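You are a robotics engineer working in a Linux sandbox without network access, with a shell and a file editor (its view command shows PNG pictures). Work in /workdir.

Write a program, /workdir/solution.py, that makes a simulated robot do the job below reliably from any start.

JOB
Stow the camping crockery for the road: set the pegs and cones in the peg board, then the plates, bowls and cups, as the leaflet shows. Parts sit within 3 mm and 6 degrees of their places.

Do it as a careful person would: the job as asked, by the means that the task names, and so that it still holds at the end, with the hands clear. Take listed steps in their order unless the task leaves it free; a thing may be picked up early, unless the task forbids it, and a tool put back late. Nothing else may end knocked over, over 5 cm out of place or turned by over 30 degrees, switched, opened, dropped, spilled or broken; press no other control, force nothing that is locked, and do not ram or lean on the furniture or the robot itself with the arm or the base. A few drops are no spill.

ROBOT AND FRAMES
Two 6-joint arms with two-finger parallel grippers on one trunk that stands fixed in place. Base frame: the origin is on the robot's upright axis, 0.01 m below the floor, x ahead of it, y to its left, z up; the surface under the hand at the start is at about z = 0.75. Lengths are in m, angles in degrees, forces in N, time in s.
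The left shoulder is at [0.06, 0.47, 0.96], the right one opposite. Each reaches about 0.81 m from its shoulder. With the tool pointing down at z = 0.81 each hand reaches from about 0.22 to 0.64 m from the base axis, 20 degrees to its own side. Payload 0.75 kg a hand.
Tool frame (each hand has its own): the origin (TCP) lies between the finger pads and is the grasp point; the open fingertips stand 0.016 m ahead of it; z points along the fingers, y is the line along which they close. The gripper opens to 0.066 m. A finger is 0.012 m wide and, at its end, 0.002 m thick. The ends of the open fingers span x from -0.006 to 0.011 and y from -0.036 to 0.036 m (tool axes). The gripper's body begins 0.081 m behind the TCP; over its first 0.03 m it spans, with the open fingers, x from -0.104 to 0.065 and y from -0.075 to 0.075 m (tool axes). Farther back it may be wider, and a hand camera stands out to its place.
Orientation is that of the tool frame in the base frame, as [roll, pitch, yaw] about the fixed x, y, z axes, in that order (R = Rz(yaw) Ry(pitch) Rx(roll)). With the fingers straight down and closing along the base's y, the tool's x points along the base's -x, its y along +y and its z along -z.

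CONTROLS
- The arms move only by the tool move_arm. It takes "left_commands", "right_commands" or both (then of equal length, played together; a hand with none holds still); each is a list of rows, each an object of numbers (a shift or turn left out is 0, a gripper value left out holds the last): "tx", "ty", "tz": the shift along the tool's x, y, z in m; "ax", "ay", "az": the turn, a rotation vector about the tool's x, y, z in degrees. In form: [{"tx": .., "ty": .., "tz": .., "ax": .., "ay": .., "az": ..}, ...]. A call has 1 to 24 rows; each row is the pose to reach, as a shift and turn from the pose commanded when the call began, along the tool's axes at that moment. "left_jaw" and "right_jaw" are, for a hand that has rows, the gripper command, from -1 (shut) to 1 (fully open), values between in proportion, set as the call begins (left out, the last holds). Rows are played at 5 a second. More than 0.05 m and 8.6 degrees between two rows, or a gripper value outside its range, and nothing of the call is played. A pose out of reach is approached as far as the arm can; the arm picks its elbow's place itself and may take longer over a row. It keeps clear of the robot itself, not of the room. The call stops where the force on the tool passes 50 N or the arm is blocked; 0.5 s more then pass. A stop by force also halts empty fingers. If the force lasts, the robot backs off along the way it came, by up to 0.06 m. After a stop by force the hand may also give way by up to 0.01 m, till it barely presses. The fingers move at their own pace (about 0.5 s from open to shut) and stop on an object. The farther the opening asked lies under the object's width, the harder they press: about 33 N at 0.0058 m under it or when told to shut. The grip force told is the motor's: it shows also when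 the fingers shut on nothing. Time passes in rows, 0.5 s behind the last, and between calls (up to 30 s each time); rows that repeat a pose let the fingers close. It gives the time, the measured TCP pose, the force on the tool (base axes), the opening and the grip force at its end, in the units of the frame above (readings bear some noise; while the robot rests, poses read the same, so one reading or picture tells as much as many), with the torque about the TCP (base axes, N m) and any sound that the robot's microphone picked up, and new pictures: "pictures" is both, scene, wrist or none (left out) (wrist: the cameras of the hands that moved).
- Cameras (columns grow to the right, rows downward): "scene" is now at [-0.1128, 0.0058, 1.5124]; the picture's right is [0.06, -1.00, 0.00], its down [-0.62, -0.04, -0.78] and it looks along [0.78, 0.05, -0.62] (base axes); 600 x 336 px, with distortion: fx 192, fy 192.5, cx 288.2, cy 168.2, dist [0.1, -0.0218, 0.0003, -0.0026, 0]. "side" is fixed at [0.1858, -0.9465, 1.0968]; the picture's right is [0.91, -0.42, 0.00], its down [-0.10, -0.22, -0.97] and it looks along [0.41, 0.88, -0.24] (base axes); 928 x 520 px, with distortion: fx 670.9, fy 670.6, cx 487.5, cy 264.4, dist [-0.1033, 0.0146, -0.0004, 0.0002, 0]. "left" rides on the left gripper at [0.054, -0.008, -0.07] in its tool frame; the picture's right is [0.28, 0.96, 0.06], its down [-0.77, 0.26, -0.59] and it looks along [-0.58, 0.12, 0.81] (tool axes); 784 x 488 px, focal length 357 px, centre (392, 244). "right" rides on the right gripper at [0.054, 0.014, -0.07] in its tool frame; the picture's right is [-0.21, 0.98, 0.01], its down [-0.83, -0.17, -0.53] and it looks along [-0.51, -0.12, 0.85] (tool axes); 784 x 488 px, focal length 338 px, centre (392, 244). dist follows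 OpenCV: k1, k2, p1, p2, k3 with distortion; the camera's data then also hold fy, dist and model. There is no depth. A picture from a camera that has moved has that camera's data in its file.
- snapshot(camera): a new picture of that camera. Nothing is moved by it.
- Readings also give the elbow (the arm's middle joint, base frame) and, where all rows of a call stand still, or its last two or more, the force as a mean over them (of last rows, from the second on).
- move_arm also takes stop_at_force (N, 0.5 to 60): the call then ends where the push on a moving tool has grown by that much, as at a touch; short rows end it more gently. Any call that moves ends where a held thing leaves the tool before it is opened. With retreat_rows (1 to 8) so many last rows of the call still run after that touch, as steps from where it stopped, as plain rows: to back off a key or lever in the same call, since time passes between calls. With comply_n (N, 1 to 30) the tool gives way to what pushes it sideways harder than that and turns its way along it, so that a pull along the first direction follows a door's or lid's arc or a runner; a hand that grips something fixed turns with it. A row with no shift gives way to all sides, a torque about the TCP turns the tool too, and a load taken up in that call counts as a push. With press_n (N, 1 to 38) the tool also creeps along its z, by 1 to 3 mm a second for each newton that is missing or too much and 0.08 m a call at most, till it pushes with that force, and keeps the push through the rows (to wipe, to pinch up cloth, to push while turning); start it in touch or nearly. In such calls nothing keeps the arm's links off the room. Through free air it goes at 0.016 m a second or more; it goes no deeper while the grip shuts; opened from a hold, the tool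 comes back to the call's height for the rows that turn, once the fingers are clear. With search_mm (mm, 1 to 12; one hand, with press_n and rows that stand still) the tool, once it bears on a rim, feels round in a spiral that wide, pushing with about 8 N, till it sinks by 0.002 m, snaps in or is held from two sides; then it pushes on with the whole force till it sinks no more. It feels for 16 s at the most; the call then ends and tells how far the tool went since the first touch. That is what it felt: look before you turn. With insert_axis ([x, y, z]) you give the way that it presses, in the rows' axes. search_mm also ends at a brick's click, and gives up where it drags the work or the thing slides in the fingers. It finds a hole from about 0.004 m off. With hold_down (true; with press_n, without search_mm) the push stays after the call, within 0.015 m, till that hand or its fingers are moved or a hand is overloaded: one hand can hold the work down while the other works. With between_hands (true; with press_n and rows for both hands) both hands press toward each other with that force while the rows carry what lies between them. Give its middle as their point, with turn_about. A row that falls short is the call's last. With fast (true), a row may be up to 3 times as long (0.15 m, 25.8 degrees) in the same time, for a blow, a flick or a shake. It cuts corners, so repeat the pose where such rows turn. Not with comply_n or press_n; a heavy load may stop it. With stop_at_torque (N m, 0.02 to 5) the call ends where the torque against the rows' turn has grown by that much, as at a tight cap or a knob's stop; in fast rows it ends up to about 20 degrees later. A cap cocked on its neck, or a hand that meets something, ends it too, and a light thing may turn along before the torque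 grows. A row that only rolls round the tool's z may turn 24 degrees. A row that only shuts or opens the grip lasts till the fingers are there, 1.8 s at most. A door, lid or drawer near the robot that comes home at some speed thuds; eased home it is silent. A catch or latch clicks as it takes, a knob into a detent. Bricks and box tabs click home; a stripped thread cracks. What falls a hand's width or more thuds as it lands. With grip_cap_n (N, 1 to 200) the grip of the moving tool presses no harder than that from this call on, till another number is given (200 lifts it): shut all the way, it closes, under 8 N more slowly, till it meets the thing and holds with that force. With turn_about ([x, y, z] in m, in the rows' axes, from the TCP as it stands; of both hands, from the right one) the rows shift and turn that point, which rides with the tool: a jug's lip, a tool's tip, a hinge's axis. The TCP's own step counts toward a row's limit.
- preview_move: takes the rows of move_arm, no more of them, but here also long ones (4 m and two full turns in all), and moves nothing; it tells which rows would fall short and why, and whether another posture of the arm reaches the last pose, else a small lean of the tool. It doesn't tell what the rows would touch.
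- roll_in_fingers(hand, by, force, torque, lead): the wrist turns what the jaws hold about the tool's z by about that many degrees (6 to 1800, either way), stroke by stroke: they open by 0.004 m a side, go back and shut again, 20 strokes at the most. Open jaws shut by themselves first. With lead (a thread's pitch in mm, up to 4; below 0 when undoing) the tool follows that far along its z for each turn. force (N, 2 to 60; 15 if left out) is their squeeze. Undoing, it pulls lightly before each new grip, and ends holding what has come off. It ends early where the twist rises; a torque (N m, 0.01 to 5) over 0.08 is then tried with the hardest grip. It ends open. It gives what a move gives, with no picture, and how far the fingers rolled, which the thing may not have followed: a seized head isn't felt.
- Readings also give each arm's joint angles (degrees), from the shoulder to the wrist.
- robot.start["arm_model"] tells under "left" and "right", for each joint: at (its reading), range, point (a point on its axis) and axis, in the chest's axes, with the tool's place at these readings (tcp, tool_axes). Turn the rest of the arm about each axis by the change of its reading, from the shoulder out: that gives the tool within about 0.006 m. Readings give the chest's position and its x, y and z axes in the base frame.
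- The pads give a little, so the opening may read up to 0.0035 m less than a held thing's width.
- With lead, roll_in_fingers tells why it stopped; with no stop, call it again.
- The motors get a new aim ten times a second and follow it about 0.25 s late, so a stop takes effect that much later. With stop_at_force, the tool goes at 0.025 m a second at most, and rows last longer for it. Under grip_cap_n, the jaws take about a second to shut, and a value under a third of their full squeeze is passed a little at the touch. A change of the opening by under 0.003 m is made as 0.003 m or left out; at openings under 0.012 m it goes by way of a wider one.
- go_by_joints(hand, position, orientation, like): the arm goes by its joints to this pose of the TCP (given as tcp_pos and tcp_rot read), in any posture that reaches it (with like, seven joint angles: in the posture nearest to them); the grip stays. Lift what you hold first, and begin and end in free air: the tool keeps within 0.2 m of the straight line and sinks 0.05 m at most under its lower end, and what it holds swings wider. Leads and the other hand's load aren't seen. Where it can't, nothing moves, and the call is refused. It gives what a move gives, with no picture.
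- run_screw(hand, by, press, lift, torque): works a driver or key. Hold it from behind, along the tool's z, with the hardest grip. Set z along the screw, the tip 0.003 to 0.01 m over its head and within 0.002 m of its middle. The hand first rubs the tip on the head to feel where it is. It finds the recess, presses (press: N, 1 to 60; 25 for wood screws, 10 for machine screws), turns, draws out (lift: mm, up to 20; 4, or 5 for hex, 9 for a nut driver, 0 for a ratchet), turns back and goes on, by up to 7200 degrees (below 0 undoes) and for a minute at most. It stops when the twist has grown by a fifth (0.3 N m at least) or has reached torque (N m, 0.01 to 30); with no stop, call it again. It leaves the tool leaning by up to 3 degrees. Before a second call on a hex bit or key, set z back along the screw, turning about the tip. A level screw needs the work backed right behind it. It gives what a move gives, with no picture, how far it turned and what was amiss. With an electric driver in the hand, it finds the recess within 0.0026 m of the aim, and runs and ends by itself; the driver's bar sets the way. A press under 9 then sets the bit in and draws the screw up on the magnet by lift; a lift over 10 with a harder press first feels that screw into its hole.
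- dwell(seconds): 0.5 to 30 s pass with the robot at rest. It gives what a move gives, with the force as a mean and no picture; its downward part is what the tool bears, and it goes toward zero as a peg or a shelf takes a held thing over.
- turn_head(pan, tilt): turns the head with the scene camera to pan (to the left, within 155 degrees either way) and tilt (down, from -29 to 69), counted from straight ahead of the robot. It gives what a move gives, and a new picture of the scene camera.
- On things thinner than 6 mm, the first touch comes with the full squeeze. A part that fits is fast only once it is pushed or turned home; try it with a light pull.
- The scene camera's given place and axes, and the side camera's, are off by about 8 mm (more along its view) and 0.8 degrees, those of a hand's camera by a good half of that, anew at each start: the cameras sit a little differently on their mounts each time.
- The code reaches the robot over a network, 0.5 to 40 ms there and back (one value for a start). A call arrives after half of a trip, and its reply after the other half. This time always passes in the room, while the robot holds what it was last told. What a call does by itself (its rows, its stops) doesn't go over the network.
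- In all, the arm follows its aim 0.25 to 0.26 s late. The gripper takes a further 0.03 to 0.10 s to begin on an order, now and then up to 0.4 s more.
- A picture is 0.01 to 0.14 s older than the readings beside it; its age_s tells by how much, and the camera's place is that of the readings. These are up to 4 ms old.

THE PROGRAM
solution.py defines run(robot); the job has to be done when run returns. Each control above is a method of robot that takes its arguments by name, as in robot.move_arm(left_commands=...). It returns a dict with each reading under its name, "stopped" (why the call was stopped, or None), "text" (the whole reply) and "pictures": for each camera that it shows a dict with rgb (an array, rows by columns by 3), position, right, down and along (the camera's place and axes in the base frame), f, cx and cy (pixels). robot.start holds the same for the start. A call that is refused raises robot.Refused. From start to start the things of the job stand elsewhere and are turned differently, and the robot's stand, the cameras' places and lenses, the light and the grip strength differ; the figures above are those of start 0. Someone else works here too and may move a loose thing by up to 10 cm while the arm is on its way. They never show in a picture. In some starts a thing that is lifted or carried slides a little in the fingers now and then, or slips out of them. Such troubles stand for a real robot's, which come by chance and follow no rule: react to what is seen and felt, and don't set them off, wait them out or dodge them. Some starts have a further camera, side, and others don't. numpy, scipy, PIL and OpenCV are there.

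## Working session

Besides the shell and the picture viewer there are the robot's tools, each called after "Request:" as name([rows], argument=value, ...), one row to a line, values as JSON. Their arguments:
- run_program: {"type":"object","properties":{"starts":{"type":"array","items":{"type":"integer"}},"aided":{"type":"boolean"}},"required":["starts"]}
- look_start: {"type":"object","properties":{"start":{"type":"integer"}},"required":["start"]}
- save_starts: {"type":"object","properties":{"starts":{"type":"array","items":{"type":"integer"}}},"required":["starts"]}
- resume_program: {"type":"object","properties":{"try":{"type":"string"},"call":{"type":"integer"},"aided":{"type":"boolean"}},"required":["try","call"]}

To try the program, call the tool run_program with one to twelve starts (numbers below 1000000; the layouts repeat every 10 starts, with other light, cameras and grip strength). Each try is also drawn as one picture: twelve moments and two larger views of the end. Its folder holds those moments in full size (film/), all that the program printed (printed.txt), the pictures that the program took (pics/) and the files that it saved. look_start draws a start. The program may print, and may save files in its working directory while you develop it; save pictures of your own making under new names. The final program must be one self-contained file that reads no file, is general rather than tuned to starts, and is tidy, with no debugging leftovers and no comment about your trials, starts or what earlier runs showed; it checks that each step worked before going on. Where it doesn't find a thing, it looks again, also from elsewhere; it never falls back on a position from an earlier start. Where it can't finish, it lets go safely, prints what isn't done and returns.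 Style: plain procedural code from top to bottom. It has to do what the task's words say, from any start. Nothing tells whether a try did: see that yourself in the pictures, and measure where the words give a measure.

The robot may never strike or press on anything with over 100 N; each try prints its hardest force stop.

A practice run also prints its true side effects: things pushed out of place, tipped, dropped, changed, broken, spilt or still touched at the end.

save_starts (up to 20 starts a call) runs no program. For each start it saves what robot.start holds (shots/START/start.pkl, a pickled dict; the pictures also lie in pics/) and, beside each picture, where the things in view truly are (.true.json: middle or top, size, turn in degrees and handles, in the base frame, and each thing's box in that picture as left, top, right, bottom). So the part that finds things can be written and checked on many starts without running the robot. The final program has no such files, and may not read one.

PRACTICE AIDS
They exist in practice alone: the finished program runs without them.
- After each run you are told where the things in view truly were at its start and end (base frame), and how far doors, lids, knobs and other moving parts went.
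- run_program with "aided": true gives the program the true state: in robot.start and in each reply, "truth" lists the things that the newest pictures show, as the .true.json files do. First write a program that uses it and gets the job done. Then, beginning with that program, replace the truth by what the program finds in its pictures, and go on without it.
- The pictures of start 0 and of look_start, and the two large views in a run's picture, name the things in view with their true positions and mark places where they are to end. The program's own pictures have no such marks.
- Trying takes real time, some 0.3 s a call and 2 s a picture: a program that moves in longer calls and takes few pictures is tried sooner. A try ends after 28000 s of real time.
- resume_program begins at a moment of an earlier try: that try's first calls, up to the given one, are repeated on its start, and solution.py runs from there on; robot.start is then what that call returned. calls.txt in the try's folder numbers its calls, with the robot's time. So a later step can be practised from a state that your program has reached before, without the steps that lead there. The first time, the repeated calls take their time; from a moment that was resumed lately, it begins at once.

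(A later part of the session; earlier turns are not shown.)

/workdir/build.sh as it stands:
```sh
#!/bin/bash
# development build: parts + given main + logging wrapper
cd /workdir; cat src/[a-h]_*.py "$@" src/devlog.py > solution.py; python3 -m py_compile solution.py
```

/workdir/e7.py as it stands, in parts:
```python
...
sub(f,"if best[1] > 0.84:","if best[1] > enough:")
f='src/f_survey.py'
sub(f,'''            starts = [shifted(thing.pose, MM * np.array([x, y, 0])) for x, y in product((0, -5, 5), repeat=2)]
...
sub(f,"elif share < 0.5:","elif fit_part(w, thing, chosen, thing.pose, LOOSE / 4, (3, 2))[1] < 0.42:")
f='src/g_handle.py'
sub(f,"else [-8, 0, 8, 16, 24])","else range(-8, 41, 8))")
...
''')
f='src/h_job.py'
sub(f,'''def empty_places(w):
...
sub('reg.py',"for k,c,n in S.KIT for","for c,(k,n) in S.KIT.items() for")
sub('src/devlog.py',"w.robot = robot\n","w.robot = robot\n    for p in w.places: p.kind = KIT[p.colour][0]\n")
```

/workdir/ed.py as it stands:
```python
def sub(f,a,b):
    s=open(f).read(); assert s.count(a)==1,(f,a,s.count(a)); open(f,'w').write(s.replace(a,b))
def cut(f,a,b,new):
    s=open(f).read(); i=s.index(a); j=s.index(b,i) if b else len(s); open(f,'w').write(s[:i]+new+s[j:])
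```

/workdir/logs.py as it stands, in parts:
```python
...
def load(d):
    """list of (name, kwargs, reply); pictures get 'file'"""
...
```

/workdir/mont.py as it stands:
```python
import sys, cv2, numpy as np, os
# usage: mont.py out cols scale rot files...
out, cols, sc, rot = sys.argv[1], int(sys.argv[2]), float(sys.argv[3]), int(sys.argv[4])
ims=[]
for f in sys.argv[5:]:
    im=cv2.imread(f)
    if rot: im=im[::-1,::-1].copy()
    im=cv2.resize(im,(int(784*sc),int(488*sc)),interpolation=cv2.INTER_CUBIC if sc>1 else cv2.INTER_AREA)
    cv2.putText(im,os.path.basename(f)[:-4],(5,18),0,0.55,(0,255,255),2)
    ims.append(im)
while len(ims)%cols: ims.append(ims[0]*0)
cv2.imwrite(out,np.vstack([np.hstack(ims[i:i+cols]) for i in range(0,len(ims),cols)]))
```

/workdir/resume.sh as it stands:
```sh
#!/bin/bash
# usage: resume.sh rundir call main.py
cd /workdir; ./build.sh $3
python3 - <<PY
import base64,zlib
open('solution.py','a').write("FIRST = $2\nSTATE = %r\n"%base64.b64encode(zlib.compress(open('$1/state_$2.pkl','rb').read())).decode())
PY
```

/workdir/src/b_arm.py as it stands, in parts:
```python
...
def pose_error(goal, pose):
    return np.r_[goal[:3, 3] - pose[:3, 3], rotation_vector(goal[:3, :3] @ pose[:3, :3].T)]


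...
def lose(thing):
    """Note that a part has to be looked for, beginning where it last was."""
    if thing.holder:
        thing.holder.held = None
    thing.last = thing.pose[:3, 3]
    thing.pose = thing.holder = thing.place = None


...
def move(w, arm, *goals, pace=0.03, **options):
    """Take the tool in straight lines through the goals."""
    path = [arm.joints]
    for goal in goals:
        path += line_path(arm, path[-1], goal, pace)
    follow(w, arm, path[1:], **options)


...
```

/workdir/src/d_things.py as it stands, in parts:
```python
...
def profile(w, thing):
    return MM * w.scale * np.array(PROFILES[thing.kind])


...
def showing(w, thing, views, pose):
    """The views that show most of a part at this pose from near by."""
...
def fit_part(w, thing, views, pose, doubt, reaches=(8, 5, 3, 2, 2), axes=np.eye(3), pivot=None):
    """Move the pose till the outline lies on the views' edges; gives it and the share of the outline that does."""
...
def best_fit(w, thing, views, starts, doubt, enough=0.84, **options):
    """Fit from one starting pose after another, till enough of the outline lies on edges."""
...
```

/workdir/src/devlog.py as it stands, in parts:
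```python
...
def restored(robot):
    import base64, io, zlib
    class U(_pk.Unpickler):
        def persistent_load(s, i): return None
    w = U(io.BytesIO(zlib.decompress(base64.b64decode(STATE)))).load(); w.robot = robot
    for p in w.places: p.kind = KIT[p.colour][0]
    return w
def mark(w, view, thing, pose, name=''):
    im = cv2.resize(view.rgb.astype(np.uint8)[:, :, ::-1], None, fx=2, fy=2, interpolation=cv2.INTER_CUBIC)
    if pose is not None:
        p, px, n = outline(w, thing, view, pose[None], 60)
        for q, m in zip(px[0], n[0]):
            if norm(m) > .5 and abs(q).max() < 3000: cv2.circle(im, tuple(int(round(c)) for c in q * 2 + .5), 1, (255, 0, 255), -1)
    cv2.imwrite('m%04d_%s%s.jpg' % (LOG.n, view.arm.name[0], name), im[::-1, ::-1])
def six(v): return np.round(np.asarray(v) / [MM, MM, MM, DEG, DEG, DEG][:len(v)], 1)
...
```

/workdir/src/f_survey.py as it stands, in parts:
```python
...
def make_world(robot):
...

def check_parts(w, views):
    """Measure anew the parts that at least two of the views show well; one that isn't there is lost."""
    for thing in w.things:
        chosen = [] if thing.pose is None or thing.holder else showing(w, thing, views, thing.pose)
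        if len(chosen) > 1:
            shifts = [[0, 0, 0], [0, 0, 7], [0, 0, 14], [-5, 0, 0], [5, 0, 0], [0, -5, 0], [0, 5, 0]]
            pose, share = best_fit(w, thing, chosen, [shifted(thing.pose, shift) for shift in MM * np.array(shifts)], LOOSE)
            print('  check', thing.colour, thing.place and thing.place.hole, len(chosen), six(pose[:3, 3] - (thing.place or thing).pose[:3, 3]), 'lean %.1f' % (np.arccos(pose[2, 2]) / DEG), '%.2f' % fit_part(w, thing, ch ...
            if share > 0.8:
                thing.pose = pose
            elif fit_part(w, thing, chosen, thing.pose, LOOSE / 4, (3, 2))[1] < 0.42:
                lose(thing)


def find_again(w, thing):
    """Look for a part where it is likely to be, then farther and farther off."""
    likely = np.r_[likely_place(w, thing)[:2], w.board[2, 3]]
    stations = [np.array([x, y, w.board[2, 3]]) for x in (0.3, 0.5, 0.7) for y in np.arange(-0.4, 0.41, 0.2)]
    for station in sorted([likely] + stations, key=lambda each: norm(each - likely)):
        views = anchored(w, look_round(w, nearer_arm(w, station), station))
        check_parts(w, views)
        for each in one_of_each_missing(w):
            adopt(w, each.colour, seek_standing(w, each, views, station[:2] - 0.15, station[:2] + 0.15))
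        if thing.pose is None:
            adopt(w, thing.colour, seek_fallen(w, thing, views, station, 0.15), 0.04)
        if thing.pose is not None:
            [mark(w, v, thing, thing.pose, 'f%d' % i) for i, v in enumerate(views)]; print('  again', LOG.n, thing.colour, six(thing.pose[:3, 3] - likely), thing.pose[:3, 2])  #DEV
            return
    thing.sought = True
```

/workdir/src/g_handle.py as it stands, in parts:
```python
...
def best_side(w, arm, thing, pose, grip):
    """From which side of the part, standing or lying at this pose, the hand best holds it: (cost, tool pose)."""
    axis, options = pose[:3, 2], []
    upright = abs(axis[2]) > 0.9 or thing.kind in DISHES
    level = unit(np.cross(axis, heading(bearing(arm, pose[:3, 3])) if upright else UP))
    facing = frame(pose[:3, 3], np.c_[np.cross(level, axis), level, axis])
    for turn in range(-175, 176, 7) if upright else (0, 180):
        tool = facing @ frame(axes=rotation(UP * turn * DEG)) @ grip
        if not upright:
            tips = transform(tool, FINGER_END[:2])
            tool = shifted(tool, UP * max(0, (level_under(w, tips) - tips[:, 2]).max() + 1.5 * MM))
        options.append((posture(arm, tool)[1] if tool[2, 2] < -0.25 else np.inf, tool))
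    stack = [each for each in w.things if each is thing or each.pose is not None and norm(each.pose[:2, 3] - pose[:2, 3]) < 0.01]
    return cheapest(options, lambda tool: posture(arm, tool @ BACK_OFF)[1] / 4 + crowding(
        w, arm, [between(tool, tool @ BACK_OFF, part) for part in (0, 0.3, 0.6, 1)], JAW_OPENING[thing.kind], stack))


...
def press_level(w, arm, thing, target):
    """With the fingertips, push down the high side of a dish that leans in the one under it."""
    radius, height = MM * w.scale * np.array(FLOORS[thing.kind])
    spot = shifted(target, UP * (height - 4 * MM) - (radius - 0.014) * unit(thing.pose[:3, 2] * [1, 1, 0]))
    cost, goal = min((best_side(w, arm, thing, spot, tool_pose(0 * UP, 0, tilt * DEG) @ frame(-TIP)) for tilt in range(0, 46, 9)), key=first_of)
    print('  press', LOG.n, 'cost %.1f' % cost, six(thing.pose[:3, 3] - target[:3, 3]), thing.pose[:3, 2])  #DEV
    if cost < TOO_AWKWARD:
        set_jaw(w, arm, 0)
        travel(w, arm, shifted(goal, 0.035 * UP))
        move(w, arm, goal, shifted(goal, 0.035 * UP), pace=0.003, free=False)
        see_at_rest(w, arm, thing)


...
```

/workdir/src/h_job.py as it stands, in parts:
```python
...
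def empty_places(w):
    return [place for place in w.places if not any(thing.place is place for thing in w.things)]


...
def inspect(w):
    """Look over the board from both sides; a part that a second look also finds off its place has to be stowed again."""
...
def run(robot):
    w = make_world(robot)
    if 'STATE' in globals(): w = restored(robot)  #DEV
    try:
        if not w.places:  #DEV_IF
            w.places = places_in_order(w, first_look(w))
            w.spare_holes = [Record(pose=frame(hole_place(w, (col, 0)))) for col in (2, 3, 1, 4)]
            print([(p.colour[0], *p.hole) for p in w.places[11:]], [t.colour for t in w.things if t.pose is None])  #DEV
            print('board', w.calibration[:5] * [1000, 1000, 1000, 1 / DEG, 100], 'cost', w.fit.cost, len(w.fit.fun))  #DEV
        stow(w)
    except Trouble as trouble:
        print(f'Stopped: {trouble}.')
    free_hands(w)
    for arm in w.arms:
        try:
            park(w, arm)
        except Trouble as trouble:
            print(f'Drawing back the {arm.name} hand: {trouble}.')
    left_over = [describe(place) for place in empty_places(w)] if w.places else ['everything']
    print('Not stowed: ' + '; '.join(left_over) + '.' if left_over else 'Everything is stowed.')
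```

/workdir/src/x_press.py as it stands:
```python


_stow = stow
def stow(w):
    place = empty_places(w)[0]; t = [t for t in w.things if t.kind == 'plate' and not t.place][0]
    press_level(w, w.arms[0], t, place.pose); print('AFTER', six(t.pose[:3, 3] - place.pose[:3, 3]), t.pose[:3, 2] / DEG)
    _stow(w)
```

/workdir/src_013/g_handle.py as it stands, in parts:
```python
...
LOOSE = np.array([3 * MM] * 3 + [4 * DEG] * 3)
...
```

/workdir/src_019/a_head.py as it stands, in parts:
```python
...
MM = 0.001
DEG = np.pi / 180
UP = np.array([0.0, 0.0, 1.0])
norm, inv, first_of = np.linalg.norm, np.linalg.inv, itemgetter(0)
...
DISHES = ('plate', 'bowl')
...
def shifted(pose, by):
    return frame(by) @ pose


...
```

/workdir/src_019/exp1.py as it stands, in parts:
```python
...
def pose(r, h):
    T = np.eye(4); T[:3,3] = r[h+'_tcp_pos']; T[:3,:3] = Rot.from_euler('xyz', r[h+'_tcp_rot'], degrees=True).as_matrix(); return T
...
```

```bash
cd /workdir && python3 - <<'E'
from ed import sub
sub('src/h_job.py',"    if 'STATE' in globals(): w = restored(robot)  #DEV\n","")
sub('src/devlog.py',"def mark(w, view","_make_world = make_world\ndef make_world(robot): return restored(robot) if 'STATE' in globals() else _make_world(robot)\ndef mark(w, view")
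E
./resume.sh runs/021_start7 541 src/x_press.py; sed -n 36,90p src/d_things.py
```

```text
    for low, high in zip(shape, shape[1:]):
        rise = high - low
        halves.append(np.arccos(np.clip((low[0] + rise[0] * (eye[:, 2:] - low[1]) / rise[1]) / distance, -1, 1)))
        steps = int(norm(rise) / spacing) + 1
        radii, heights = (low + (np.arange(steps)[:, None] + 0.5) / steps * rise).T
        for angle in (facing - halves[-1], facing + halves[-1]):
            points.append(on_shape(angle, radii, heights))
            tangents.append(on_shape(angle, rise[0] + 0 * radii, rise[1]) * (np.sin(halves[-1]) > 0.2)[..., None])
    for end, open_to_eye, arc in ((0, eye[:, 2:] < 0, np.pi), (-1, eye[:, 2:] > shape[-1, 1], 2 * np.pi)):
        half, steps = np.where(open_to_eye, np.pi, halves[end]), int(arc * shape[end, 0] / spacing) + 2
        angle = facing + half * np.linspace(-1, 1, 2 * steps + 1)[1::2]
        points.append(on_shape(angle, *shape[end]))
        tangents.append(on_shape(angle + np.pi / 2, 1.0 * (half > 0.2), 0))
    if thing.kind in DISHES:
        for under in [other for other in w.things if other.kind == thing.kind and other.place and other is not thing]:
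            apart = norm(under.pose[:2, 3] - poses[:, :2, 3], axis=1)[:, None, None] > 0.02
            tangents = [tangent * (apart | (point[..., 2:] > shape[-1, 1] - NESTING[thing.kind])) for point, tangent in zip(points, tangents)]
        angle = facing + np.linspace(0, 2 * np.pi, count // 2, endpoint=False)
        points.append(on_shape(angle, *MM * w.scale * np.array(FLOORS[thing.kind])))
        sight = eye[:, None] - points[-1]
        at_rim = points[-1] + sight * (shape[-1, 1] - points[-1][..., 2:]) / np.maximum(sight[..., 2:], MM)
        tangents.append(on_shape(angle + np.pi / 2, 1.0 * (norm(at_rim[..., :2], axis=2) < shape[-1, 0] - 0.006), 0))
    points = np.concatenate(points, 1) @ poses[:, :3, :3].transpose(0, 2, 1) + poses[:, None, :3, 3]
    tangents = unit(np.concatenate(tangents, 1)) @ poses[:, :3, :3].transpose(0, 2, 1)
    pixels = project(view, points)
    return points, pixels, unit(project(view, points + 0.1 * MM * tangents) - pixels)[..., ::-1] * [1, -1]


def surface(shape, pose, count=24):
    angles = np.linspace(0, 2 * np.pi, count, endpoint=False)
    return transform(pose, (shape[:, None, [0, 0, 1]] * np.c_[np.cos(angles), np.sin(angles), np.ones(count)]).reshape(-1, 3))


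def middle(w, thing, pose=None):
    return transform(thing.pose if pose is None else pose, UP * profile(w, thing)[-1, 1] / 2)


def colour_map(view, colour):
    """Where the picture may show the given colour."""
    if colour not in view.maps:
        hue, saturation, value = cv2.split(cv2.cvtColor(cv2.GaussianBlur(view.rgb, (0, 0), 1.2) / 255, cv2.COLOR_RGB2HSV))
        light = np.percentile(value[view.clear > 0], 75)
        if colour == 'white':
            mask = (saturation < 0.48) & (value > 0.36 * light)
        elif colour == 'grey':
            mask = (saturation < 0.35) & (value < 0.62 * light)
        else:
            centre, width = HUES[colour]
            mask = (np.abs((hue - centre + 180) % 360 - 180) < width) & (saturation > (0.15 if centre > 90 else 0.5))
        view.maps[colour] = mask.astype(np.uint8)
    return view.maps[colour]


def edge_map(view):
    """Each pixel's edge direction as a doubled angle's cosine and sine, faded where the edge is faint."""
```

Request:
resume_program(try="021_start7", call=541)

```text
start 7: the program ran to its end; ended at 1242 s after 317 calls; force stops 0; side effects: none; picture: runs/023_start7/film.png
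truly, at the start (base frame, m): 
truly, at the end (base frame, m): peg board middle [0.525, -0.033, 0.748], turned -96.0 degrees; crockery peg middle [0.615, -0.015, 0.784], turned -111.0 degrees; crockery peg middle [0.627, 0.097, 0.784], turned -102.0 degrees; crockery peg middle [0.504, -0.002, 0.784], turned -81.0 degrees; crockery peg middle [0.492, -0.114, 0.784], turned 164.0 degrees; crockery peg middle [0.515, 0.109, 0.784], turned -107.0 degrees; crockery peg middle [0.603, -0.125, 0.784], turned -126.0 degrees; crockery peg middle [0.554, -0.064, 0.784], turned -101.0 degrees; crockery peg middle [0.542, -0.175, 0.784], turned -141.0 degrees; cup cone middle [0.431, -0.163, 0.769], turned -85.0 degrees; camping cup middle [0.454, 0.06, 0.793], turned -60.0 degrees; cup cone middle [0.454, 0.059, 0.769], turned -70.0 degrees; camping cup middle [0.442, -0.052, 0.793], turned -76.0 degrees; cup cone middle [0.442, -0.052, 0.769], turned -61.0 degrees; camping cup middle [0.433, -0.164, 0.793], turned -62.0 degrees; camping plate middle [0.566, 0.047, 0.777], turned -94.0 degrees
Everything is stowed.
real time 535 cpu 26
```

```bash
cd /workdir && grep -v -E "settle|down|cand" runs/023_start7/out.txt | cut -c1-170 | head -150
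```

```text
  press 541 cost 24.5 [-0.7  2.8  1.9] [ 0.06 -0.04  1.  ]
AFTER [-0.7  2.8  1.9] [ 3.34 -2.31 57.15]
CHECKPOINT 541 teal
CARRY 541 teal (1, 2) left direct cost 1.1 from [564.4  53.4 765.5] tilt 27 cpu 0.1
  before grip 545 [ 0.2  0.  -0.2  0.1  0.1 -0. ] 1.00 0.38
  shut 547 [6.6] 33.4 [ 1.1 -1.4  1.2  0.2 -0.4 -0.7]
  held 551 [-0.1  0.3 -0.2  0.4  0.4 -0.1] 0.95 0.64 0+1[-0.  0.  0.] 0+5[ 0.2 -0.1 -0.1] [6.2]
  at [0.8 0.8 9.2] lean 3.8 [-inf]
  held 558 [ 0.1 -0.1  0.  -0.7 -0.1  0.1] 0.95 0.65 0+1[-0.1  0.   0. ] 0+5[ 0.3 -0.2  0.1] [6.2]
  at [ 0.8 -0.9  5.5] lean 0.2 [-inf]
  held 567 [-0.1 -0.   0.1 -0.4  0.  -0.1] 0.95 0.67 0+1[-0.   0.1  0. ] 0+5[ 0.3 -0.2 -0. ] [6.2]
  at [ 1.7 -0.   5.6] lean 0.3 [-inf]
  held 576 [ 0.  -0.1 -0.1 -0.6  0.   0. ] 0.95 0.67 0+1[-0.  0.  0.] 0+5[ 0.3 -0.2 -0. ] [6.2]
  at [ 1.1 -1.8  5.7] lean 0.1 [-inf]
  held 585 [ 0.1  0.   0.   0.3 -0.1  0.1] 0.95 0.70 0+1[-0.  0.  0.] 0+5[ 0.3 -0.2 -0. ] [6.2]
  at [ 1.8 -1.6  6.2] lean 0.6 [-inf]
  held 592 [-0.  -0.   0.   0.  -0.1 -0. ] 0.98 0.69 0+1[-0.  0.  0.] 0+5[ 0.2 -0.1  0. ] [6.2]
  at [ 1.2 -1.2  5.8] lean 0.3 [-inf]
  held 601 [ 0.2 -0.1  0.1 -0.1 -0.1  0.2] 0.93 0.68 0+1[-0.  0.  0.] 0+5[ 0.2 -0.  -0. ] [6.2]
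  at [ 1.4 -0.8  5.7] lean 0.6 [-inf]
  put 609 0.99 0.79 2+7[ 0.1 -0.5  0.2] 0+7[ 0.3  0.3 -0.1]
  REST teal [ 2.2 -1.1  0.7] lean 1.4 board [10.5 -4.9 -1. ]
CHECKPOINT 609 teal
CARRY 609 teal (1, 2) left direct cost 1.3 from [567.1  49.5 764.2] tilt 30 cpu 0.2
  before grip 612 [-0.6  0.3  0.4 -0.   0.1  0. ] 0.94 0.37
  shut 617 [6.2] 32.4 [-0.6 -0.3 -0.8  0.   0.5  0.5]
  held 621 [ 0.4  0.4  0.1 -0.7 -0.6  0.3] 0.95 0.67 0+1[ 0.  -0.1  0. ] 0+7[ 0.1  0.4 -0.4] [6.2]
  at [0.7 0.7 3.2] lean 2.3 [-inf]
  held 625 [-0.3  0.1  0.  -0.2 -0.1 -0.2] 0.96 0.73 0+1[ 0. -0.  0.] 0+5[ 0.   0.3 -0.4] [6.2]
  at [0.8 0.1 1.2] lean 0.2 [-inf]
  held 630 [-0.1 -0.   0.1 -0.5  0.  -0.1] 0.95 0.71 0+1[ 0. -0.  0.] 0+5[ 0.   0.3 -0.5] [6.2]
  at [ 0.7 -0.4  0.9] lean 0.2 [-inf]
  put 637 0.98 0.74 0+6[-0.1 -0.5 -0.2] 0+5[ 0.1  0.3 -0.4]
  REST teal [ 0.7 -0.4  0.5] lean 0.7 board [10.4 -4.9 -0.9]
CHECKPOINT 637 end
  board 644 24 14.997169096944384 [ 0.  -0.1  0.   0.   0.   0. ]
  check teal (1, 2) 3 [ 0.6 -0.2  0.4] lean 0.7 0.95 0.95
  check grey (1, 0) 3 [-0.2 -0.1  0.1] lean 0.1 1.00 1.00
  check grey (3, 0) 2 [0.1 0.2 0.2] lean 0.1 0.99 0.99
  check white (4, 1) 2 [ 0.2 -0.4  0. ] lean 0.1 0.97 0.97
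  check white (2, 1) 3 [-0.3  0.  -0. ] lean 0.0 0.96 0.97
  check white (4, 3) 2 [-0.6  0.1  0.3] lean 0.5 0.98 0.98
  check white (0, 1) 3 [0.  0.1 0. ] lean 0.1 0.98 0.99
  check white (5, 2) 2 [0.2 0.5 0.3] lean 0.6 0.94 0.95
  check white (2, 3) 3 [-0.4 -0.3 -0.3] lean 0.7 0.67 0.66
  check white (0, 3) 2 [ 0.3 -0.1 -0.1] lean 0.2 0.79 0.78
  check white (3, 2) 3 [ 0.1 -0.1  0.1] lean 0.2 0.97 0.97
  board 651 30 16.996548850276646 [-0.1  0.   0.   0.   0.   0. ]
  check teal (1, 2) 3 [ 0.4 -0.4  0.7] lean 0.9 0.96 0.95
  check red None 2 [ 0.4  0.4 -0.3] lean 0.0 0.98 0.99
  check yellow None 2 [0.2 0.6 0.1] lean 0.4 1.00 1.00
  check grey (1, 0) 3 [-0.2 -0.   0.3] lean 0.4 1.00 1.00
  check grey (3, 0) 3 [0.3 0.3 0.1] lean 0.3 1.00 1.00
  check grey (5, 0) 3 [0.5 0.3 0. ] lean 0.3 0.99 0.99
  check white (4, 1) 3 [ 0.4 -0.2  0. ] lean 0.2 0.99 0.99
  check white (2, 1) 3 [-0.3  0.1  0.2] lean 0.3 0.99 0.99
  check white (4, 3) 2 [-0.7  0.1  0.4] lean 0.4 0.98 0.98
  check white (0, 1) 3 [ 0.4  0.4 -0.2] lean 0.6 0.93 0.93
  check white (2, 3) 3 [ 0.3 -0.5  0. ] lean 0.3 0.81 0.82
  check white (3, 2) 3 [ 0.3 -0.   0.1] lean 0.3 0.99 0.99
CHECKPOINT 651 orange
CARRY 651 orange (4, 2) right direct cost 0.3 from [ 662.9 -290.1  737.7] tilt 20 cpu 0.1
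  before grip 654 [-0.3  0.1  0.3 -0.   0.1  0. ] 1.00 0.70
  shut 657 [2.7] 32.8 [ 0.8  1.  -1.4  0.1  0.2 -0. ]
  held 662 [-0.7 -0.1  0.  -0.3  0.5 -0.4] 0.91 0.71 4+7[-0.5 -0.2  0.1] 2+4[0.2 0.2 0.2] [2.7]
  at [-1.6  1.2 90.1] lean 0.7 [-inf]
  held 669 [ 0.2  0.1  0.5 -0.  -0.3  0.1] 0.87 0.66 4+6[-0.4 -0.1  0.2] 0+4[-0.  -0.1  0.3] [2.7]
  at [ 1.  -0.4  0.8] lean 0.3 [-inf]
  held 676 [ 0.   0.   0.5 -0.1 -0.   0. ] 0.87 0.65 3+6[-0.3  0.1  0.2] 0+4[ 0.  -0.1  0.1] [2.7]
  at [0.5 0.6 1.1] lean 0.1 [-inf]
  put 683 1.00 0.69 4+7[-0.5 -0.1  0.3] 0+8[ 0.3  0.3 -0.1]
  REST orange [1.  1.1 0.7] lean 0.2 board [10.6 -4.5 -0.9]
CHECKPOINT 683 orange
CARRY 683 orange (4, 2) right direct cost 1.4 from [ 780.5 -392.2  737.9] tilt 28 cpu 0.1
  before grip 686 [-0.3  0.3 -0.3 -0.1  0.2  0. ] 0.99 0.67
  shut 691 [3.1] 33.1 [-0.1  1.1 -2.6  0.1  0.4 -0.1]
  held 696 [-0.4 -0.2 -0.4 -0.7  1.  -0.3] 0.90 0.72 3+7[-0.2  0.3  0.7] 0+3[ 0.2 -0.2  0.4] [3.1]
  at [-0.8 -2.9 87.6] lean 1.4 [6.8]
  held 702 [-0.2  0.5  0.5  0.  -0.2 -0. ] 0.89 0.73 3+6[-0.3  0.7  0.6] 0+6[-0.2 -0.1 -0.2] [3.1]
  at [-0.1 -0.3  6.8] lean 0.1 [6.3]
  put 709 1.00 0.81 3+7[-0.5  0.4  0.6] 0+8[0.2 0.3 0.1]
  REST orange [-0.4  0.3 -0.6] lean 0.0 board [10.4 -4.6 -0.9]
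CHECKPOINT 709 end
  board 716 20 11.991038422584845 [-0.2  0.1  0.   0.   0.   0. ]
  check teal (1, 2) 3 [ 0.6 -0.3  0.4] lean 0.6 0.96 0.96
  check orange (4, 2) 2 [-0.2  1.  -0.7] lean 0.2 0.99 0.99
  check grey (1, 0) 3 [-0.2 -0.1  0.2] lean 0.1 0.99 0.99
  check grey (3, 0) 2 [0.1 0.2 0.2] lean 0.1 0.99 0.99
  check white (2, 1) 3 [-0.4  0.1  0. ] lean 0.1 0.97 0.97
  check white (0, 1) 3 [-0.  0.  0.] lean 0.1 0.97 0.97
  check white (2, 3) 3 [-0.2 -0.4 -0.2] lean 0.6 0.66 0.66
  check white (0, 3) 2 [ 0.3  0.  -0.1] lean 0.0 0.77 0.78
  check white (3, 2) 3 [ 0.1 -0.2  0. ] lean 0.2 0.94 0.94
  board 723 26 13.999511732519478 [-0.  0.  0.  0.  0.  0.]
  check teal (1, 2) 3 [ 0.5 -0.5  0.6] lean 0.8 0.94 0.94
  check orange (4, 2) 3 [-0.3  0.6 -0.9] lean 0.2 1.00 1.00
  check red None 2 [-0.1 -0.3  0.1] lean 0.0 0.98 0.98
  check yellow None 2 [-0.2 -0.3  0.1] lean 0.3 1.00 1.00
  check grey (1, 0) 3 [-0.1  0.   0.2] lean 0.4 1.00 1.00
  check grey (3, 0) 3 [0.3 0.3 0.1] lean 0.3 1.00 1.00
  check grey (5, 0) 3 [0.4 0.3 0. ] lean 0.2 1.00 1.00
  check white (4, 1) 3 [ 0.4 -0.3  0. ] lean 0.2 0.99 0.99
  check white (2, 1) 3 [-0.3  0.   0.1] lean 0.2 0.98 0.98
  check white (0, 1) 3 [ 0.3  0.3 -0. ] lean 0.5 0.93 0.93
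  check white (2, 3) 3 [ 0.2 -0.6 -0.1] lean 0.1 0.82 0.81
  check white (3, 2) 2 [ 0.3 -0.1  0.1] lean 0.4 0.99 0.99
CHECKPOINT 723 red
CARRY 723 red (1, 0) right direct cost 0.2 from [ 482.  -338.5  737.5] tilt 30 cpu 0.0
  before grip 726 [-1.5  0.2  0.  -0.1  0.3  0. ] 0.91 0.69
  shut 728 [53.8] 14.7 [ 1.2  1.5  1.4  0.3 -0.2  0.1]
  held 734 [ 9.3 -0.  15.1  0.8  0.  -0.4] 0.77 0.68 3+4[-0.3 -0.2  0.3] 0+1[0.  0.1 0. ] [51.1]
  at [-0.1 -0.7 39.1] lean 1.0 [-inf]
  new side 0.1
  held 739 [-0.2  0.3  0.3  0.2  0.3 -0.1] 0.81 0.61 4+6[ 0.2 -0.5  0.5] 0+1[-0.1  0.1 -0.1] [51.1]
  at [ 0.6 -0.6 57.8] lean 0.6 [-inf]
  held 747 [ 0.3 -0.8  0.4 -0.3  0.6  0.1] 0.86 0.65 5+3[-0.2 -0.2  0.5] 0+3[ 0.6  0.1 -0.4] [51.1]
  at [-0.2 -0.1  1. ] lean 0.4 [-inf]
  put 753 0.99 0.82 5+8[-0.   0.   0.5] 2+5[ 0.2  0.  -0.4]
  REST red [-0.3  0.7  0.5] lean 0.3 board [10.6 -4.8 -1. ]
CHECKPOINT 753 blue
CARRY 753 blue (3, 0) right direct cost 0.0 from [ 274.8 -224.3  738.1] tilt 12 cpu 0.3
  before grip 756 [-0.3 -0.5  0.3  0.2 -0.1 -0. ] 0.94 0.62
  shut 760 [53.] 15.1 [ 0.2 -0.1  0.  -0.   0.1 -0.1]
  held 765 [-2.4  0.3  0.3  0.1 -0.2  0. ] 0.95 0.61 5+5[-0.2 -0.5  0.2] 0+5[ 0.2  0.2 -0.4] [53.]
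  at [ 1.1  2.2 57.6] lean 0.4 [-inf]
  held 770 [-0.4 -0.6  0.2 -0.1  0.5  0.2] 0.91 0.52 4+5[-0.4 -0.4  0.2] 0+3[ 0.6  0.3 -0.7] [53.]
  at [ 0.3 -0.9  0.7] lean 0.8 [-inf]
  held 775 [ 0.  -0.   0.1  0.1  0.1 -0. ] 0.88 0.52 3+5[-0.4 -0.6  0.2] 0+2[ 0.8  0.3 -0.8] [53.]
  at [0.3 0.5 1.1] lean 0.3 [-inf]
  put 781 0.99 0.84 4+7[-0.3 -0.4  0.2] 2+7[0.2 0.2 0.1]
  REST blue [-0.3 -0.   0.5] lean 0.1 board [10.7 -4.7 -0.9]
CHECKPOINT 781 yellow
CARRY 781 yellow (5, 0) right direct cost 0.0 from [ 568.9 -375.1  737.9] tilt 12 cpu 0.0
  before grip 784 [-0.9 -0.1  0.1  0.2 -0.1  0. ] 0.95 0.64
  shut 786 [53.] 15.5 [ 2.  -0.2 -0.3  0.2 -0.3 -0.2]
  held 791 [-0.4  0.2  0.5  0.3  0.9 -0.1] 0.84 0.61 3+5[-0.  -0.3 -0.3] 0+4[ 0.6  0.5 -0. ] [53.]
  at [-1.3 -0.5 59.3] lean 1.0 [-inf]
  held 796 [-0.1 -0.2 -0.3 -0.6  0.3  0.2] 0.87 0.45 3+4[ 0.1 -0.2 -0.2] 0+3[ 0.5  0.5 -0.1] [53.]
  at [0.3 1.  1.4] lean 0.7 [-inf]
  held 800 [-0.  -0.1 -0.2 -0.   0.8  0. ] 0.86 0.47 3+4[ 0.1 -0.1 -0.2] 0+2[0.4 0.2 0.2] [53.]
  at [1.7 0.5 1.2] lean 0.4 [-inf]
  held 805 [-0.2  0.   0.3  0.3  0.3 -0.1] 0.78 0.47 3+4[ 0.1  0.1 -0.2] 0+2[ 0.4  0.2 -0. ] [53.]
  at [ 2.4 -0.2  1.5] lean 0.7 [-inf]
  held 812 [ 0.  -0.1 -0.1 -0.1  0.8  0. ] 0.76 0.45 3+4[ 0.1  0.1 -0.2] 0+2[ 0.3  0.2 -0.1] [53.]
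  at [-0.2 -0.1  1.2] lean 0.8 [-inf]
  put 818 1.00 0.77 3+4[ 0.1 -0.1 -0.3] 3+5[0.9 0.8 0.2]
  REST yellow [ 1.8 -0.   0.5] lean 0.2 board [11.  -4.1 -0.7]
CHECKPOINT 818 yellow
CARRY 818 yellow (5, 0) right direct cost 0.0 from [ 434.3 -161.   756.8] tilt 12 cpu 0.2
  before grip 821 [-1.3 -0.8  0.9  0.  -0.1 -0. ] 0.97 0.64
```

View /workdir/runs/023_start7/film.png

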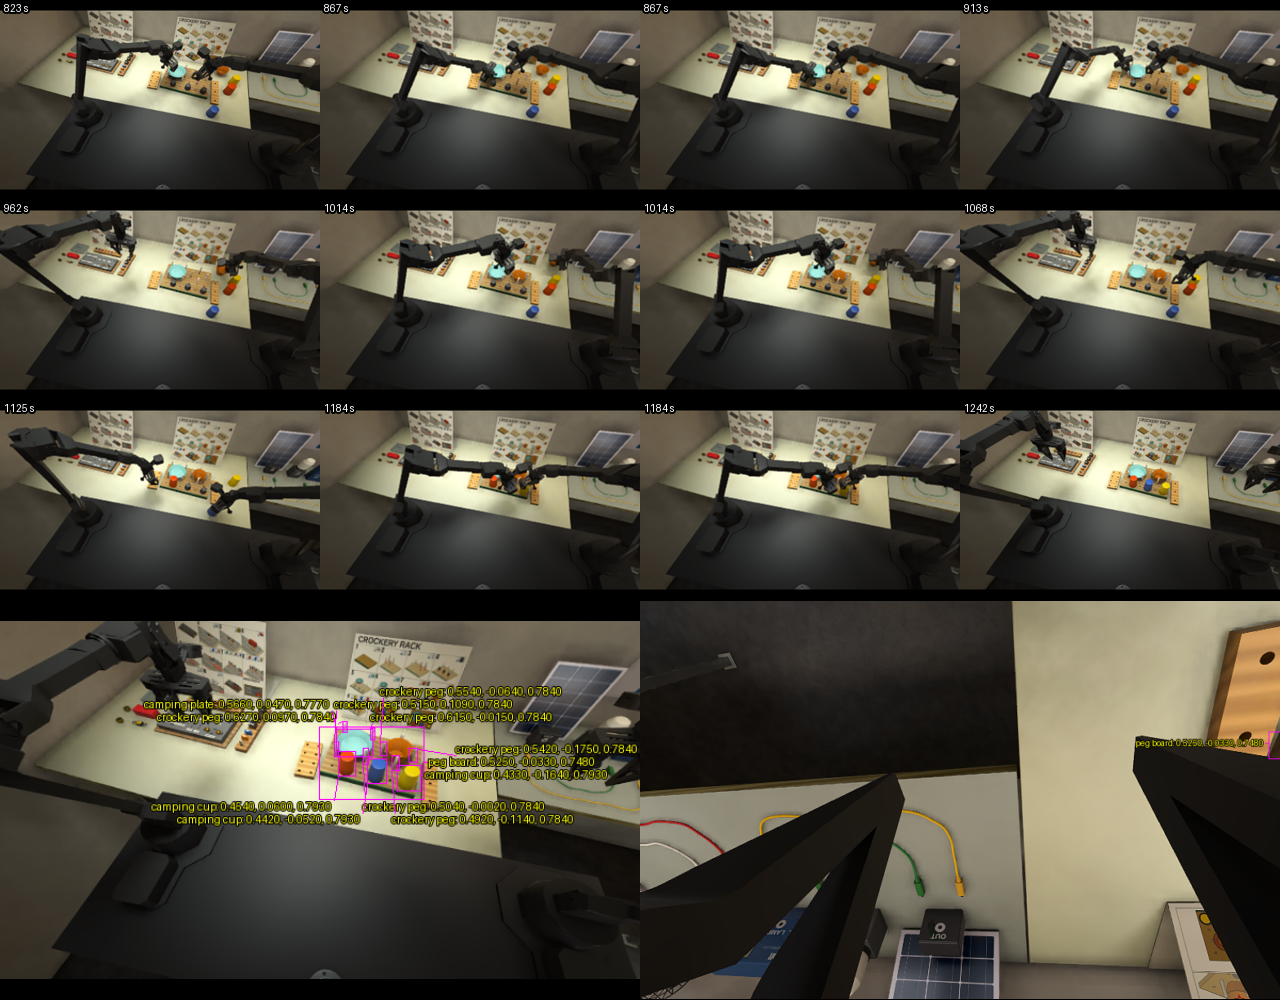

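```bash
cd /workdir && python3 - <<'E'
from ed import sub
sub('src/g_handle.py',"""    stack = [each for each in w.things if each is thing or each.pose is not None and norm(each.pose[:2, 3] - pose[:2, 3]) < 0.01]
""","""    spread = 0.8 * profile(w, thing)[0, 0] if thing.kind in DISHES else 0.01
    stack = [each for each in w.things if each is thing or each.pose is not None and norm(each.pose[:2, 3] - pose[:2, 3]) < spread]
""")
open('src/x_press.py','w').write('''

def stow(w):
    place = empty_places(w)[0]; t = [t for t in w.things if t.kind == 'plate' and not t.place][0]
    press_level(w, w.arms[0], t, place.pose); print('AFTER', six(t.pose[:3, 3] - place.pose[:3, 3]), t.pose[:3, 2] / DEG)
    inspect(w)
''')
E
./resume.sh runs/021_start7 541 src/x_press.py
```

```text
(no output)
```

Request:
resume_program(try="021_start7", call=541)

```text
start 7: the program ran to its end; ended at 885 s after 30 calls; force stops 0; side effects: none; picture: runs/024_start7/film.png
truly, at the start (base frame, m): 
truly, at the end (base frame, m): 
l plate at column 2, row 3; the orange bowl at column 5, row 3; the orange bowl at column 5, row 3; the red cup at column 2, row 1; the blue cup at column 4, row 1; the yellow cup at column 6, row 1.
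real time 42 cpu 3
```

```bash
cd /workdir && grep -v -E "settle|down|cand" runs/024_start7/out.txt | cut -c1-170 | head -40
```

```text
  press 541 cost 0.0 [-0.7  2.8  1.9] [ 0.06 -0.04  1.  ]
  put 549 0.97 0.73 3+7[-0.1 -0.1  0.2] 0+7[0.4 0.3 0.1]
AFTER [-0.7  2.8  1.9] [ 3.33 -2.33 57.15]
CHECKPOINT 549 end
  board 556 23 13.994570057853657 [0.1 0.1 0.  0.  0.  0. ]
  check teal None 3 [-0.1  0.1  0. ] lean 4.1 0.96 0.97
  check grey (1, 0) 3 [-0.2 -0.   0.2] lean 0.0 0.99 0.99
  check grey (3, 0) 2 [0.1 0.2 0.2] lean 0.1 1.00 1.00
  check white (2, 1) 3 [-0.3  0.  -0. ] lean 0.1 0.99 0.99
  check white (4, 3) 2 [-0.3 -0.1  0. ] lean 0.2 0.97 0.98
  check white (0, 1) 3 [0.1 0.1 0. ] lean 0.0 0.96 0.96
  check white (5, 2) 2 [  1.8 -10.3  -5.6] lean 10.8 0.95 0.89
  check white (2, 3) 3 [-0.3 -0.1 -0.1] lean 0.1 0.98 0.99
  check white (3, 2) 3 [ 0.2 -0.1  0.1] lean 0.2 0.99 0.99
  board 563 28 16.993550093465682 [-0.2 -0.   0.   0.   0.   0. ]
  check teal None 3 [-0.3 -0.3  0.3] lean 4.1 0.96 0.95
  check red None 2 [ 0.5  0.2 -0.3] lean 0.0 0.99 0.99
  check yellow None 2 [0.2 0.5 0.3] lean 0.4 1.00 1.00
  check grey (1, 0) 3 [-0.1  0.   0.2] lean 0.4 0.99 0.99
  check grey (3, 0) 3 [0.3 0.3 0.1] lean 0.3 1.00 1.00
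  check grey (5, 0) 3 [0.5 0.3 0. ] lean 0.3 0.99 0.99
  check white (4, 1) 3 [ 0.3 -0.3  0. ] lean 0.2 0.99 0.99
  check white (2, 1) 3 [-0.3  0.1  0.1] lean 0.3 0.99 0.99
  check white (4, 3) 3 [-0.2 -0.   0. ] lean 0.2 0.95 0.95
  check white (0, 1) 3 [ 0.4  0.4 -0.3] lean 0.6 0.97 0.98
  check white (2, 3) 3 [-0.   0.   0.1] lean 0.5 0.97 0.98
  check white (3, 2) 3 [ 0.3 -0.   0.1] lean 0.3 0.99 0.99
DOUBT white
  check orange None 2 [-0.5  0.3  0.6] lean 0.1 0.96 0.96
  check white (4, 1) 3 [ 0.1 -0.4  0. ] lean 0.2 0.99 0.99
  check white (4, 3) 3 [-0.2 -0.1  0.1] lean 0.3 0.99 0.99
  check white (5, 2) 3 [ 6.6 -6.  -7.3] lean 9.9 0.28 0.36
  check white (2, 3) 2 [ 0.   0.2 -0. ] lean 0.3 0.98 0.98
  check white (3, 2) 2 [ 0.3  0.2 -0.1] lean 0.3 1.00 1.00
Not stowed: the white peg at column 6, row 3; the teal plate at column 2, row 3; the orange bowl at column 5, row 3; the orange bowl at column 5, row 3; the red cup at co
```

```bash
cd /workdir && cat logs.py | head -20; python3 - <<'E'
import pickle
f=open('runs/024_start7/log.pkl','rb')
for i in range(10):
    n,k,d=pickle.load(f)
    rows=k.get('left_commands',[])
    print(i,n,len(rows),[round(r['tz']*1000,1) for r in rows][-24:] ,d.get('left_tcp_pos'),d.get('left_wrist_force'),d.get('left_finger_gap'))
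E
ls runs/024_start7; python3 mont.py v/a.png 2 0.5 0 runs/024_start7/m0549_*.jpg
```

```text
import pickle, glob, cv2, numpy as np, os
def load(d):
    """list of (name, kwargs, reply); pictures get 'file'"""
    out=[]
    with open(d+'/log.pkl','rb') as f:
        while True:
            try: out.append(pickle.load(f))
            except (EOFError, pickle.UnpicklingError): break
    files={}
    for c in ('left','right','scene','side'):
        files[c]=sorted(glob.glob(f'{d}/pics/*_{c}.png'),key=lambda x:int(os.path.basename(x).split('_')[0]))
    idx={c:0 for c in files}
    for n,k,r in out:
        for c,p in r['pictures'].items():
            p['file']=files[c][idx[c]] if idx[c]<len(files[c]) else None; idx[c]+=1
    return out
def pic(p):
    q=dict(p); q['rgb']=cv2.imread(p['file'])[:,:,::-1].copy()
    if int(q['rgb'][::7,::7].sum())!=p['rgb']: print('picture mismatch',p['file'])
    return q
0 start 0 [] [0.4784, 0.0879, 0.8966] [0.4, -1.3, -6.4] 0.0659
1 move_arm 3 [0.0, 0.0, 0.0] [0.4786, 0.0872, 0.8988] [1.3, -1.0, -3.9] 0.0008
2 move_arm 10 [-4.1, 23.9, 51.1, 79.1, 90.8, 95.7, 100.8, 109.2, 112.3, 113.4] [0.5312, 0.0672, 0.8159] [1.9, -0.8, 4.1] 0.0008
3 move_arm 24 [2.2, 4.8, 7.5, 10.1, 12.8, 15.5, 18.1, 20.8, 23.4, 26.1, 28.8, 31.4, 33.2, 10.3, 7.7, 3.9, 1.3, -1.4, -4.0, -6.7, -9.3, -12.0, -14.6, -17.3] [0.5302, 0.064, 0.8118] [3.4, -3.0, -6.4] 0.0008
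4 move_arm 3 [-2.6, -5.2, -7.0] [0.5296, 0.0643, 0.8172] [2.2, -1.6, -6.2] 0.0008
5 move_arm 1 [0.0] [0.5305, 0.0645, 0.818] [2.3, -2.0, -6.6] 0.0655
6 move_arm 9 [-5.1, -13.0, -17.8, -19.6, -25.7, -48.1, -69.6, -78.2, -78.2] [0.477, 0.0888, 0.8867] [11.8, -11.2, -2.1] 0.0655
7 snapshot 0 [] None None None
8 snapshot 0 [] None None None
9 move_arm 0 [] [0.477, 0.0889, 0.8867] [10.7, -9.5, -3.2] 0.0655
calls.txt
film
film.png
log.pkl
m0549_l.jpg
m0549_r.jpg
moves.pkl
out.txt
pics
printed.txt
solution.py
state_549.pkl
```

View /workdir/v/a.png

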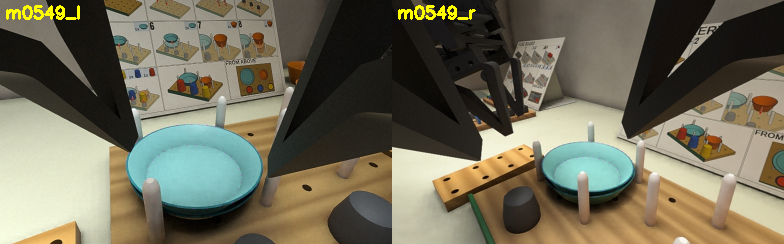

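```bash
cd /workdir && python3 - <<'E'
from ed import sub, cut
sub('src/g_handle.py',"""        move(w, arm, goal, shifted(goal, 0.035 * UP), pace=0.003, free=False)
""","""        move(w, arm, goal, pace=0.003, free=False)
        print('  pressed', six(pose_error(arm.pose, goal)), arm.force)  #DEV
        move(w, arm, shifted(goal, 0.035 * UP), pace=0.006, free=False)
""")
sub('src/g_handle.py',"UP * (height - 4 * MM)","UP * (height - 7 * MM)")
cut('src/f_survey.py',"def check_parts(w, views):","def find_again",'''def check_parts(w, views):
    """Measure anew the parts that at least two of the views show well; one that isn't there is lost."""
    shifts = MM * np.array([[0, 0, 0], [0, 0, 7], [0, 0, 14], [-5, 0, 0], [5, 0, 0], [0, -5, 0], [0, 5, 0]])
    for thing in w.things:
        chosen = [] if thing.pose is None or thing.holder else showing(w, thing, views, thing.pose)
        if len(chosen) > 1:
            close = max((fit_part(w, thing, chosen, each.pose, LOOSE / 2, (3, 2, 2)) for each in (thing, thing.place or thing)), key=itemgetter(1))
            wide = best_fit(w, thing, chosen, [shifted(thing.pose, shift) for shift in shifts], LOOSE)
            pose, share = wide if wide[1] > close[1] + 0.08 else close
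            print('  check', thing.colour, thing.place and thing.place.hole, len(chosen), six(pose[:3, 3] - (thing.place or thing).pose[:3, 3]), 'lean %.1f' % (np.arccos(pose[2, 2]) / DEG), '%.2f %.2f' % (close[1], wide[1]))  #DEV
            if share > 0.8:
                thing.pose = pose
            elif close[1] < 0.42:
                lose(thing)


''')
E
./resume.sh runs/021_start7 541 src/x_press.py
```

```text
(no output)
```

Request:
resume_program(try="021_start7", call=541)

```text
start 7: the program ran to its end; ended at 874 s after 24 calls; force stops 0; side effects: none; picture: runs/025_start7/film.png
truly, at the start (base frame, m): 
truly, at the end (base frame, m): 
l plate at column 2, row 3; the orange bowl at column 5, row 3; the orange bowl at column 5, row 3; the red cup at column 2, row 1; the blue cup at column 4, row 1; the yellow cup at column 6, row 1.
real time 39 cpu 3
```

```bash
cd /workdir && grep -v -E "settle|down|cand" runs/025_start7/out.txt | cut -c1-170 | head -40
```

```text
  press 541 cost 0.0 [-0.7  2.8  1.9] [ 0.06 -0.04  1.  ]
  pressed [ 3.2 -2.1  8.1 -0.6 -0.8 -0.2] [ 1.5 -1.1  9.4]
  put 549 0.98 0.77 3+7[-0.1 -0.1  0.1] 0+7[0.5 0.4 0.1]
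AFTER [0.2 2.4 0.2] [-0.44  0.09 57.29]
CHECKPOINT 549 end
  board 556 24 14.991627792294029 [0.2 0.  0.  0.  0.  0. ]
  check teal None 3 [-0.1 -0.  -0.1] lean 0.4 0.98 0.97
  check grey (1, 0) 3 [-0.2 -0.1  0.2] lean 0.0 1.00 1.00
  check grey (3, 0) 2 [0.1 0.2 0.2] lean 0.1 0.99 0.99
  check white (2, 1) 3 [-0.3  0.  -0.1] lean 0.1 0.97 0.97
  check white (4, 3) 2 [-0.5  0.1  0.1] lean 0.2 0.98 0.97
  check white (0, 1) 3 [-0.1  0.3 -0. ] lean 0.1 0.98 0.98
  check white (5, 2) 2 [0.1 0.5 0.3] lean 0.6 0.92 0.85
  check white (2, 3) 3 [-0.2 -0.3 -0.2] lean 0.1 0.70 0.70
  check white (0, 3) 2 [ 0.4 -0.4 -0.2] lean 0.1 0.79 0.79
  check white (3, 2) 3 [ 0.2 -0.2 -0. ] lean 0.2 0.98 0.98
  board 563 31 16.99748376638991 [-0.   0.1  0.   0.   0.   0. ]
  check teal None 3 [-0.2 -0.1  0.2] lean 0.4 0.96 0.97
  check red None 2 [ 0.2  0.3 -0.3] lean 0.1 0.98 0.98
  check yellow None 2 [-0.   0.5  0. ] lean 0.3 1.00 1.00
  check grey (1, 0) 3 [-0.1  0.1  0.2] lean 0.4 1.00 1.00
  check grey (3, 0) 3 [0.3 0.3 0.1] lean 0.3 1.00 1.00
  check grey (5, 0) 3 [0.4 0.3 0.1] lean 0.2 0.99 0.99
  check white (4, 1) 3 [ 0.3 -0.3  0. ] lean 0.2 0.99 0.99
  check white (2, 1) 3 [-0.2  0.1  0.1] lean 0.2 0.98 0.98
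  check white (4, 3) 2 [-0.5  0.   0.2] lean 0.3 0.98 0.98
  check white (0, 1) 3 [-0.2  0.4  0.1] lean 0.2 0.88 0.86
  check white (2, 3) 3 [-0.  -0.  -0.1] lean 0.3 0.86 0.86
  check white (3, 2) 3 [ 0.3 -0.1  0.1] lean 0.3 0.99 0.99
Not stowed: the teal plate at column 2, row 3; the orange bowl at column 5, row 3; the orange bowl at column 5, row 3; the red cup at column 2, row 1; the blue cup at col
```

```bash
cd /workdir && cat > final.py <<'E'
import glob,re
out=[]
for f in sorted(glob.glob('src/[a-h]_*.py')):
    lines=open(f).read().split('\n')
    if lines[-1]=='': lines.pop()
    ded=None
    for l in lines:
        ind=len(l)-len(l.lstrip())
        if ded is not None and l.strip() and ind<=ded: ded=None
        if l.endswith('#DEV_IF'): ded=ind; continue
        if l.endswith('#DEV'): continue
        out.append(l[4:] if ded is not None else l)
open('final_solution.py','w').write('\n'.join(out)+'\n')
E
python3 final.py; wc final_solution.py; grep -n -E "DEV|LOG|_pk|_tm|six\(|mark\(|checkpoint" final_solution.py | grep -v as_six | head; python3 -m pyflakes final_solution.py 2>&1 | head; ./build.sh; cat summ.sh dsum.sh
```

```text
 1648 10348 80683 final_solution.py
python3.13: No module named pyflakes
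#!/bin/bash
# usage: summ.sh 013 : troubles and rests of dishes
for d in runs/$1_start*; do echo; echo -n "=== ${d#runs/} "; grep -e DROP -e DOUBT -e TROUBLE -e STOP -e SOUND -e 'Error' -e 'Trouble:' -e '  again' -e cannot -e 'REST [to]' -e REFUSED -e 'new side' -e 'NOT' $d/out.txt | grep -v raise | sed 's/  */ /g; s/\[ /[/; s/ board \[.*//' | awk -v n=${2:-150} '/REST/{sub(/ REST /,""); sub(/eal |range /,""); sub(/ lean /,""); printf "%s ", $0; next} {printf "\n%s ", substr($0,1,n)}'; done; echo
#!/bin/bash
for d in runs/$1_start*; do echo; echo -n "=== ${d#runs/} "; grep -e DROP -e TROUBLE -e Error -e '  again' -e Stopped -e 'NOT' -e REFUSED -e Freeing $d/out.txt | grep -v 'slipped out' | sed 's/  */ /g; s/\[ /[/g; s/Stowing the //; s/ at column.*:/:/; s/TROUBLE/T/; s/it is not where it was/moved/; s/\.[0-9] / /g; s/\.[0-9]\]/]/g' | uniq | head -${2:-22} | awk '/DROP/{printf "\n%s", $0; next} {printf " | %s", substr($0,1,70)}'; done; echo
```

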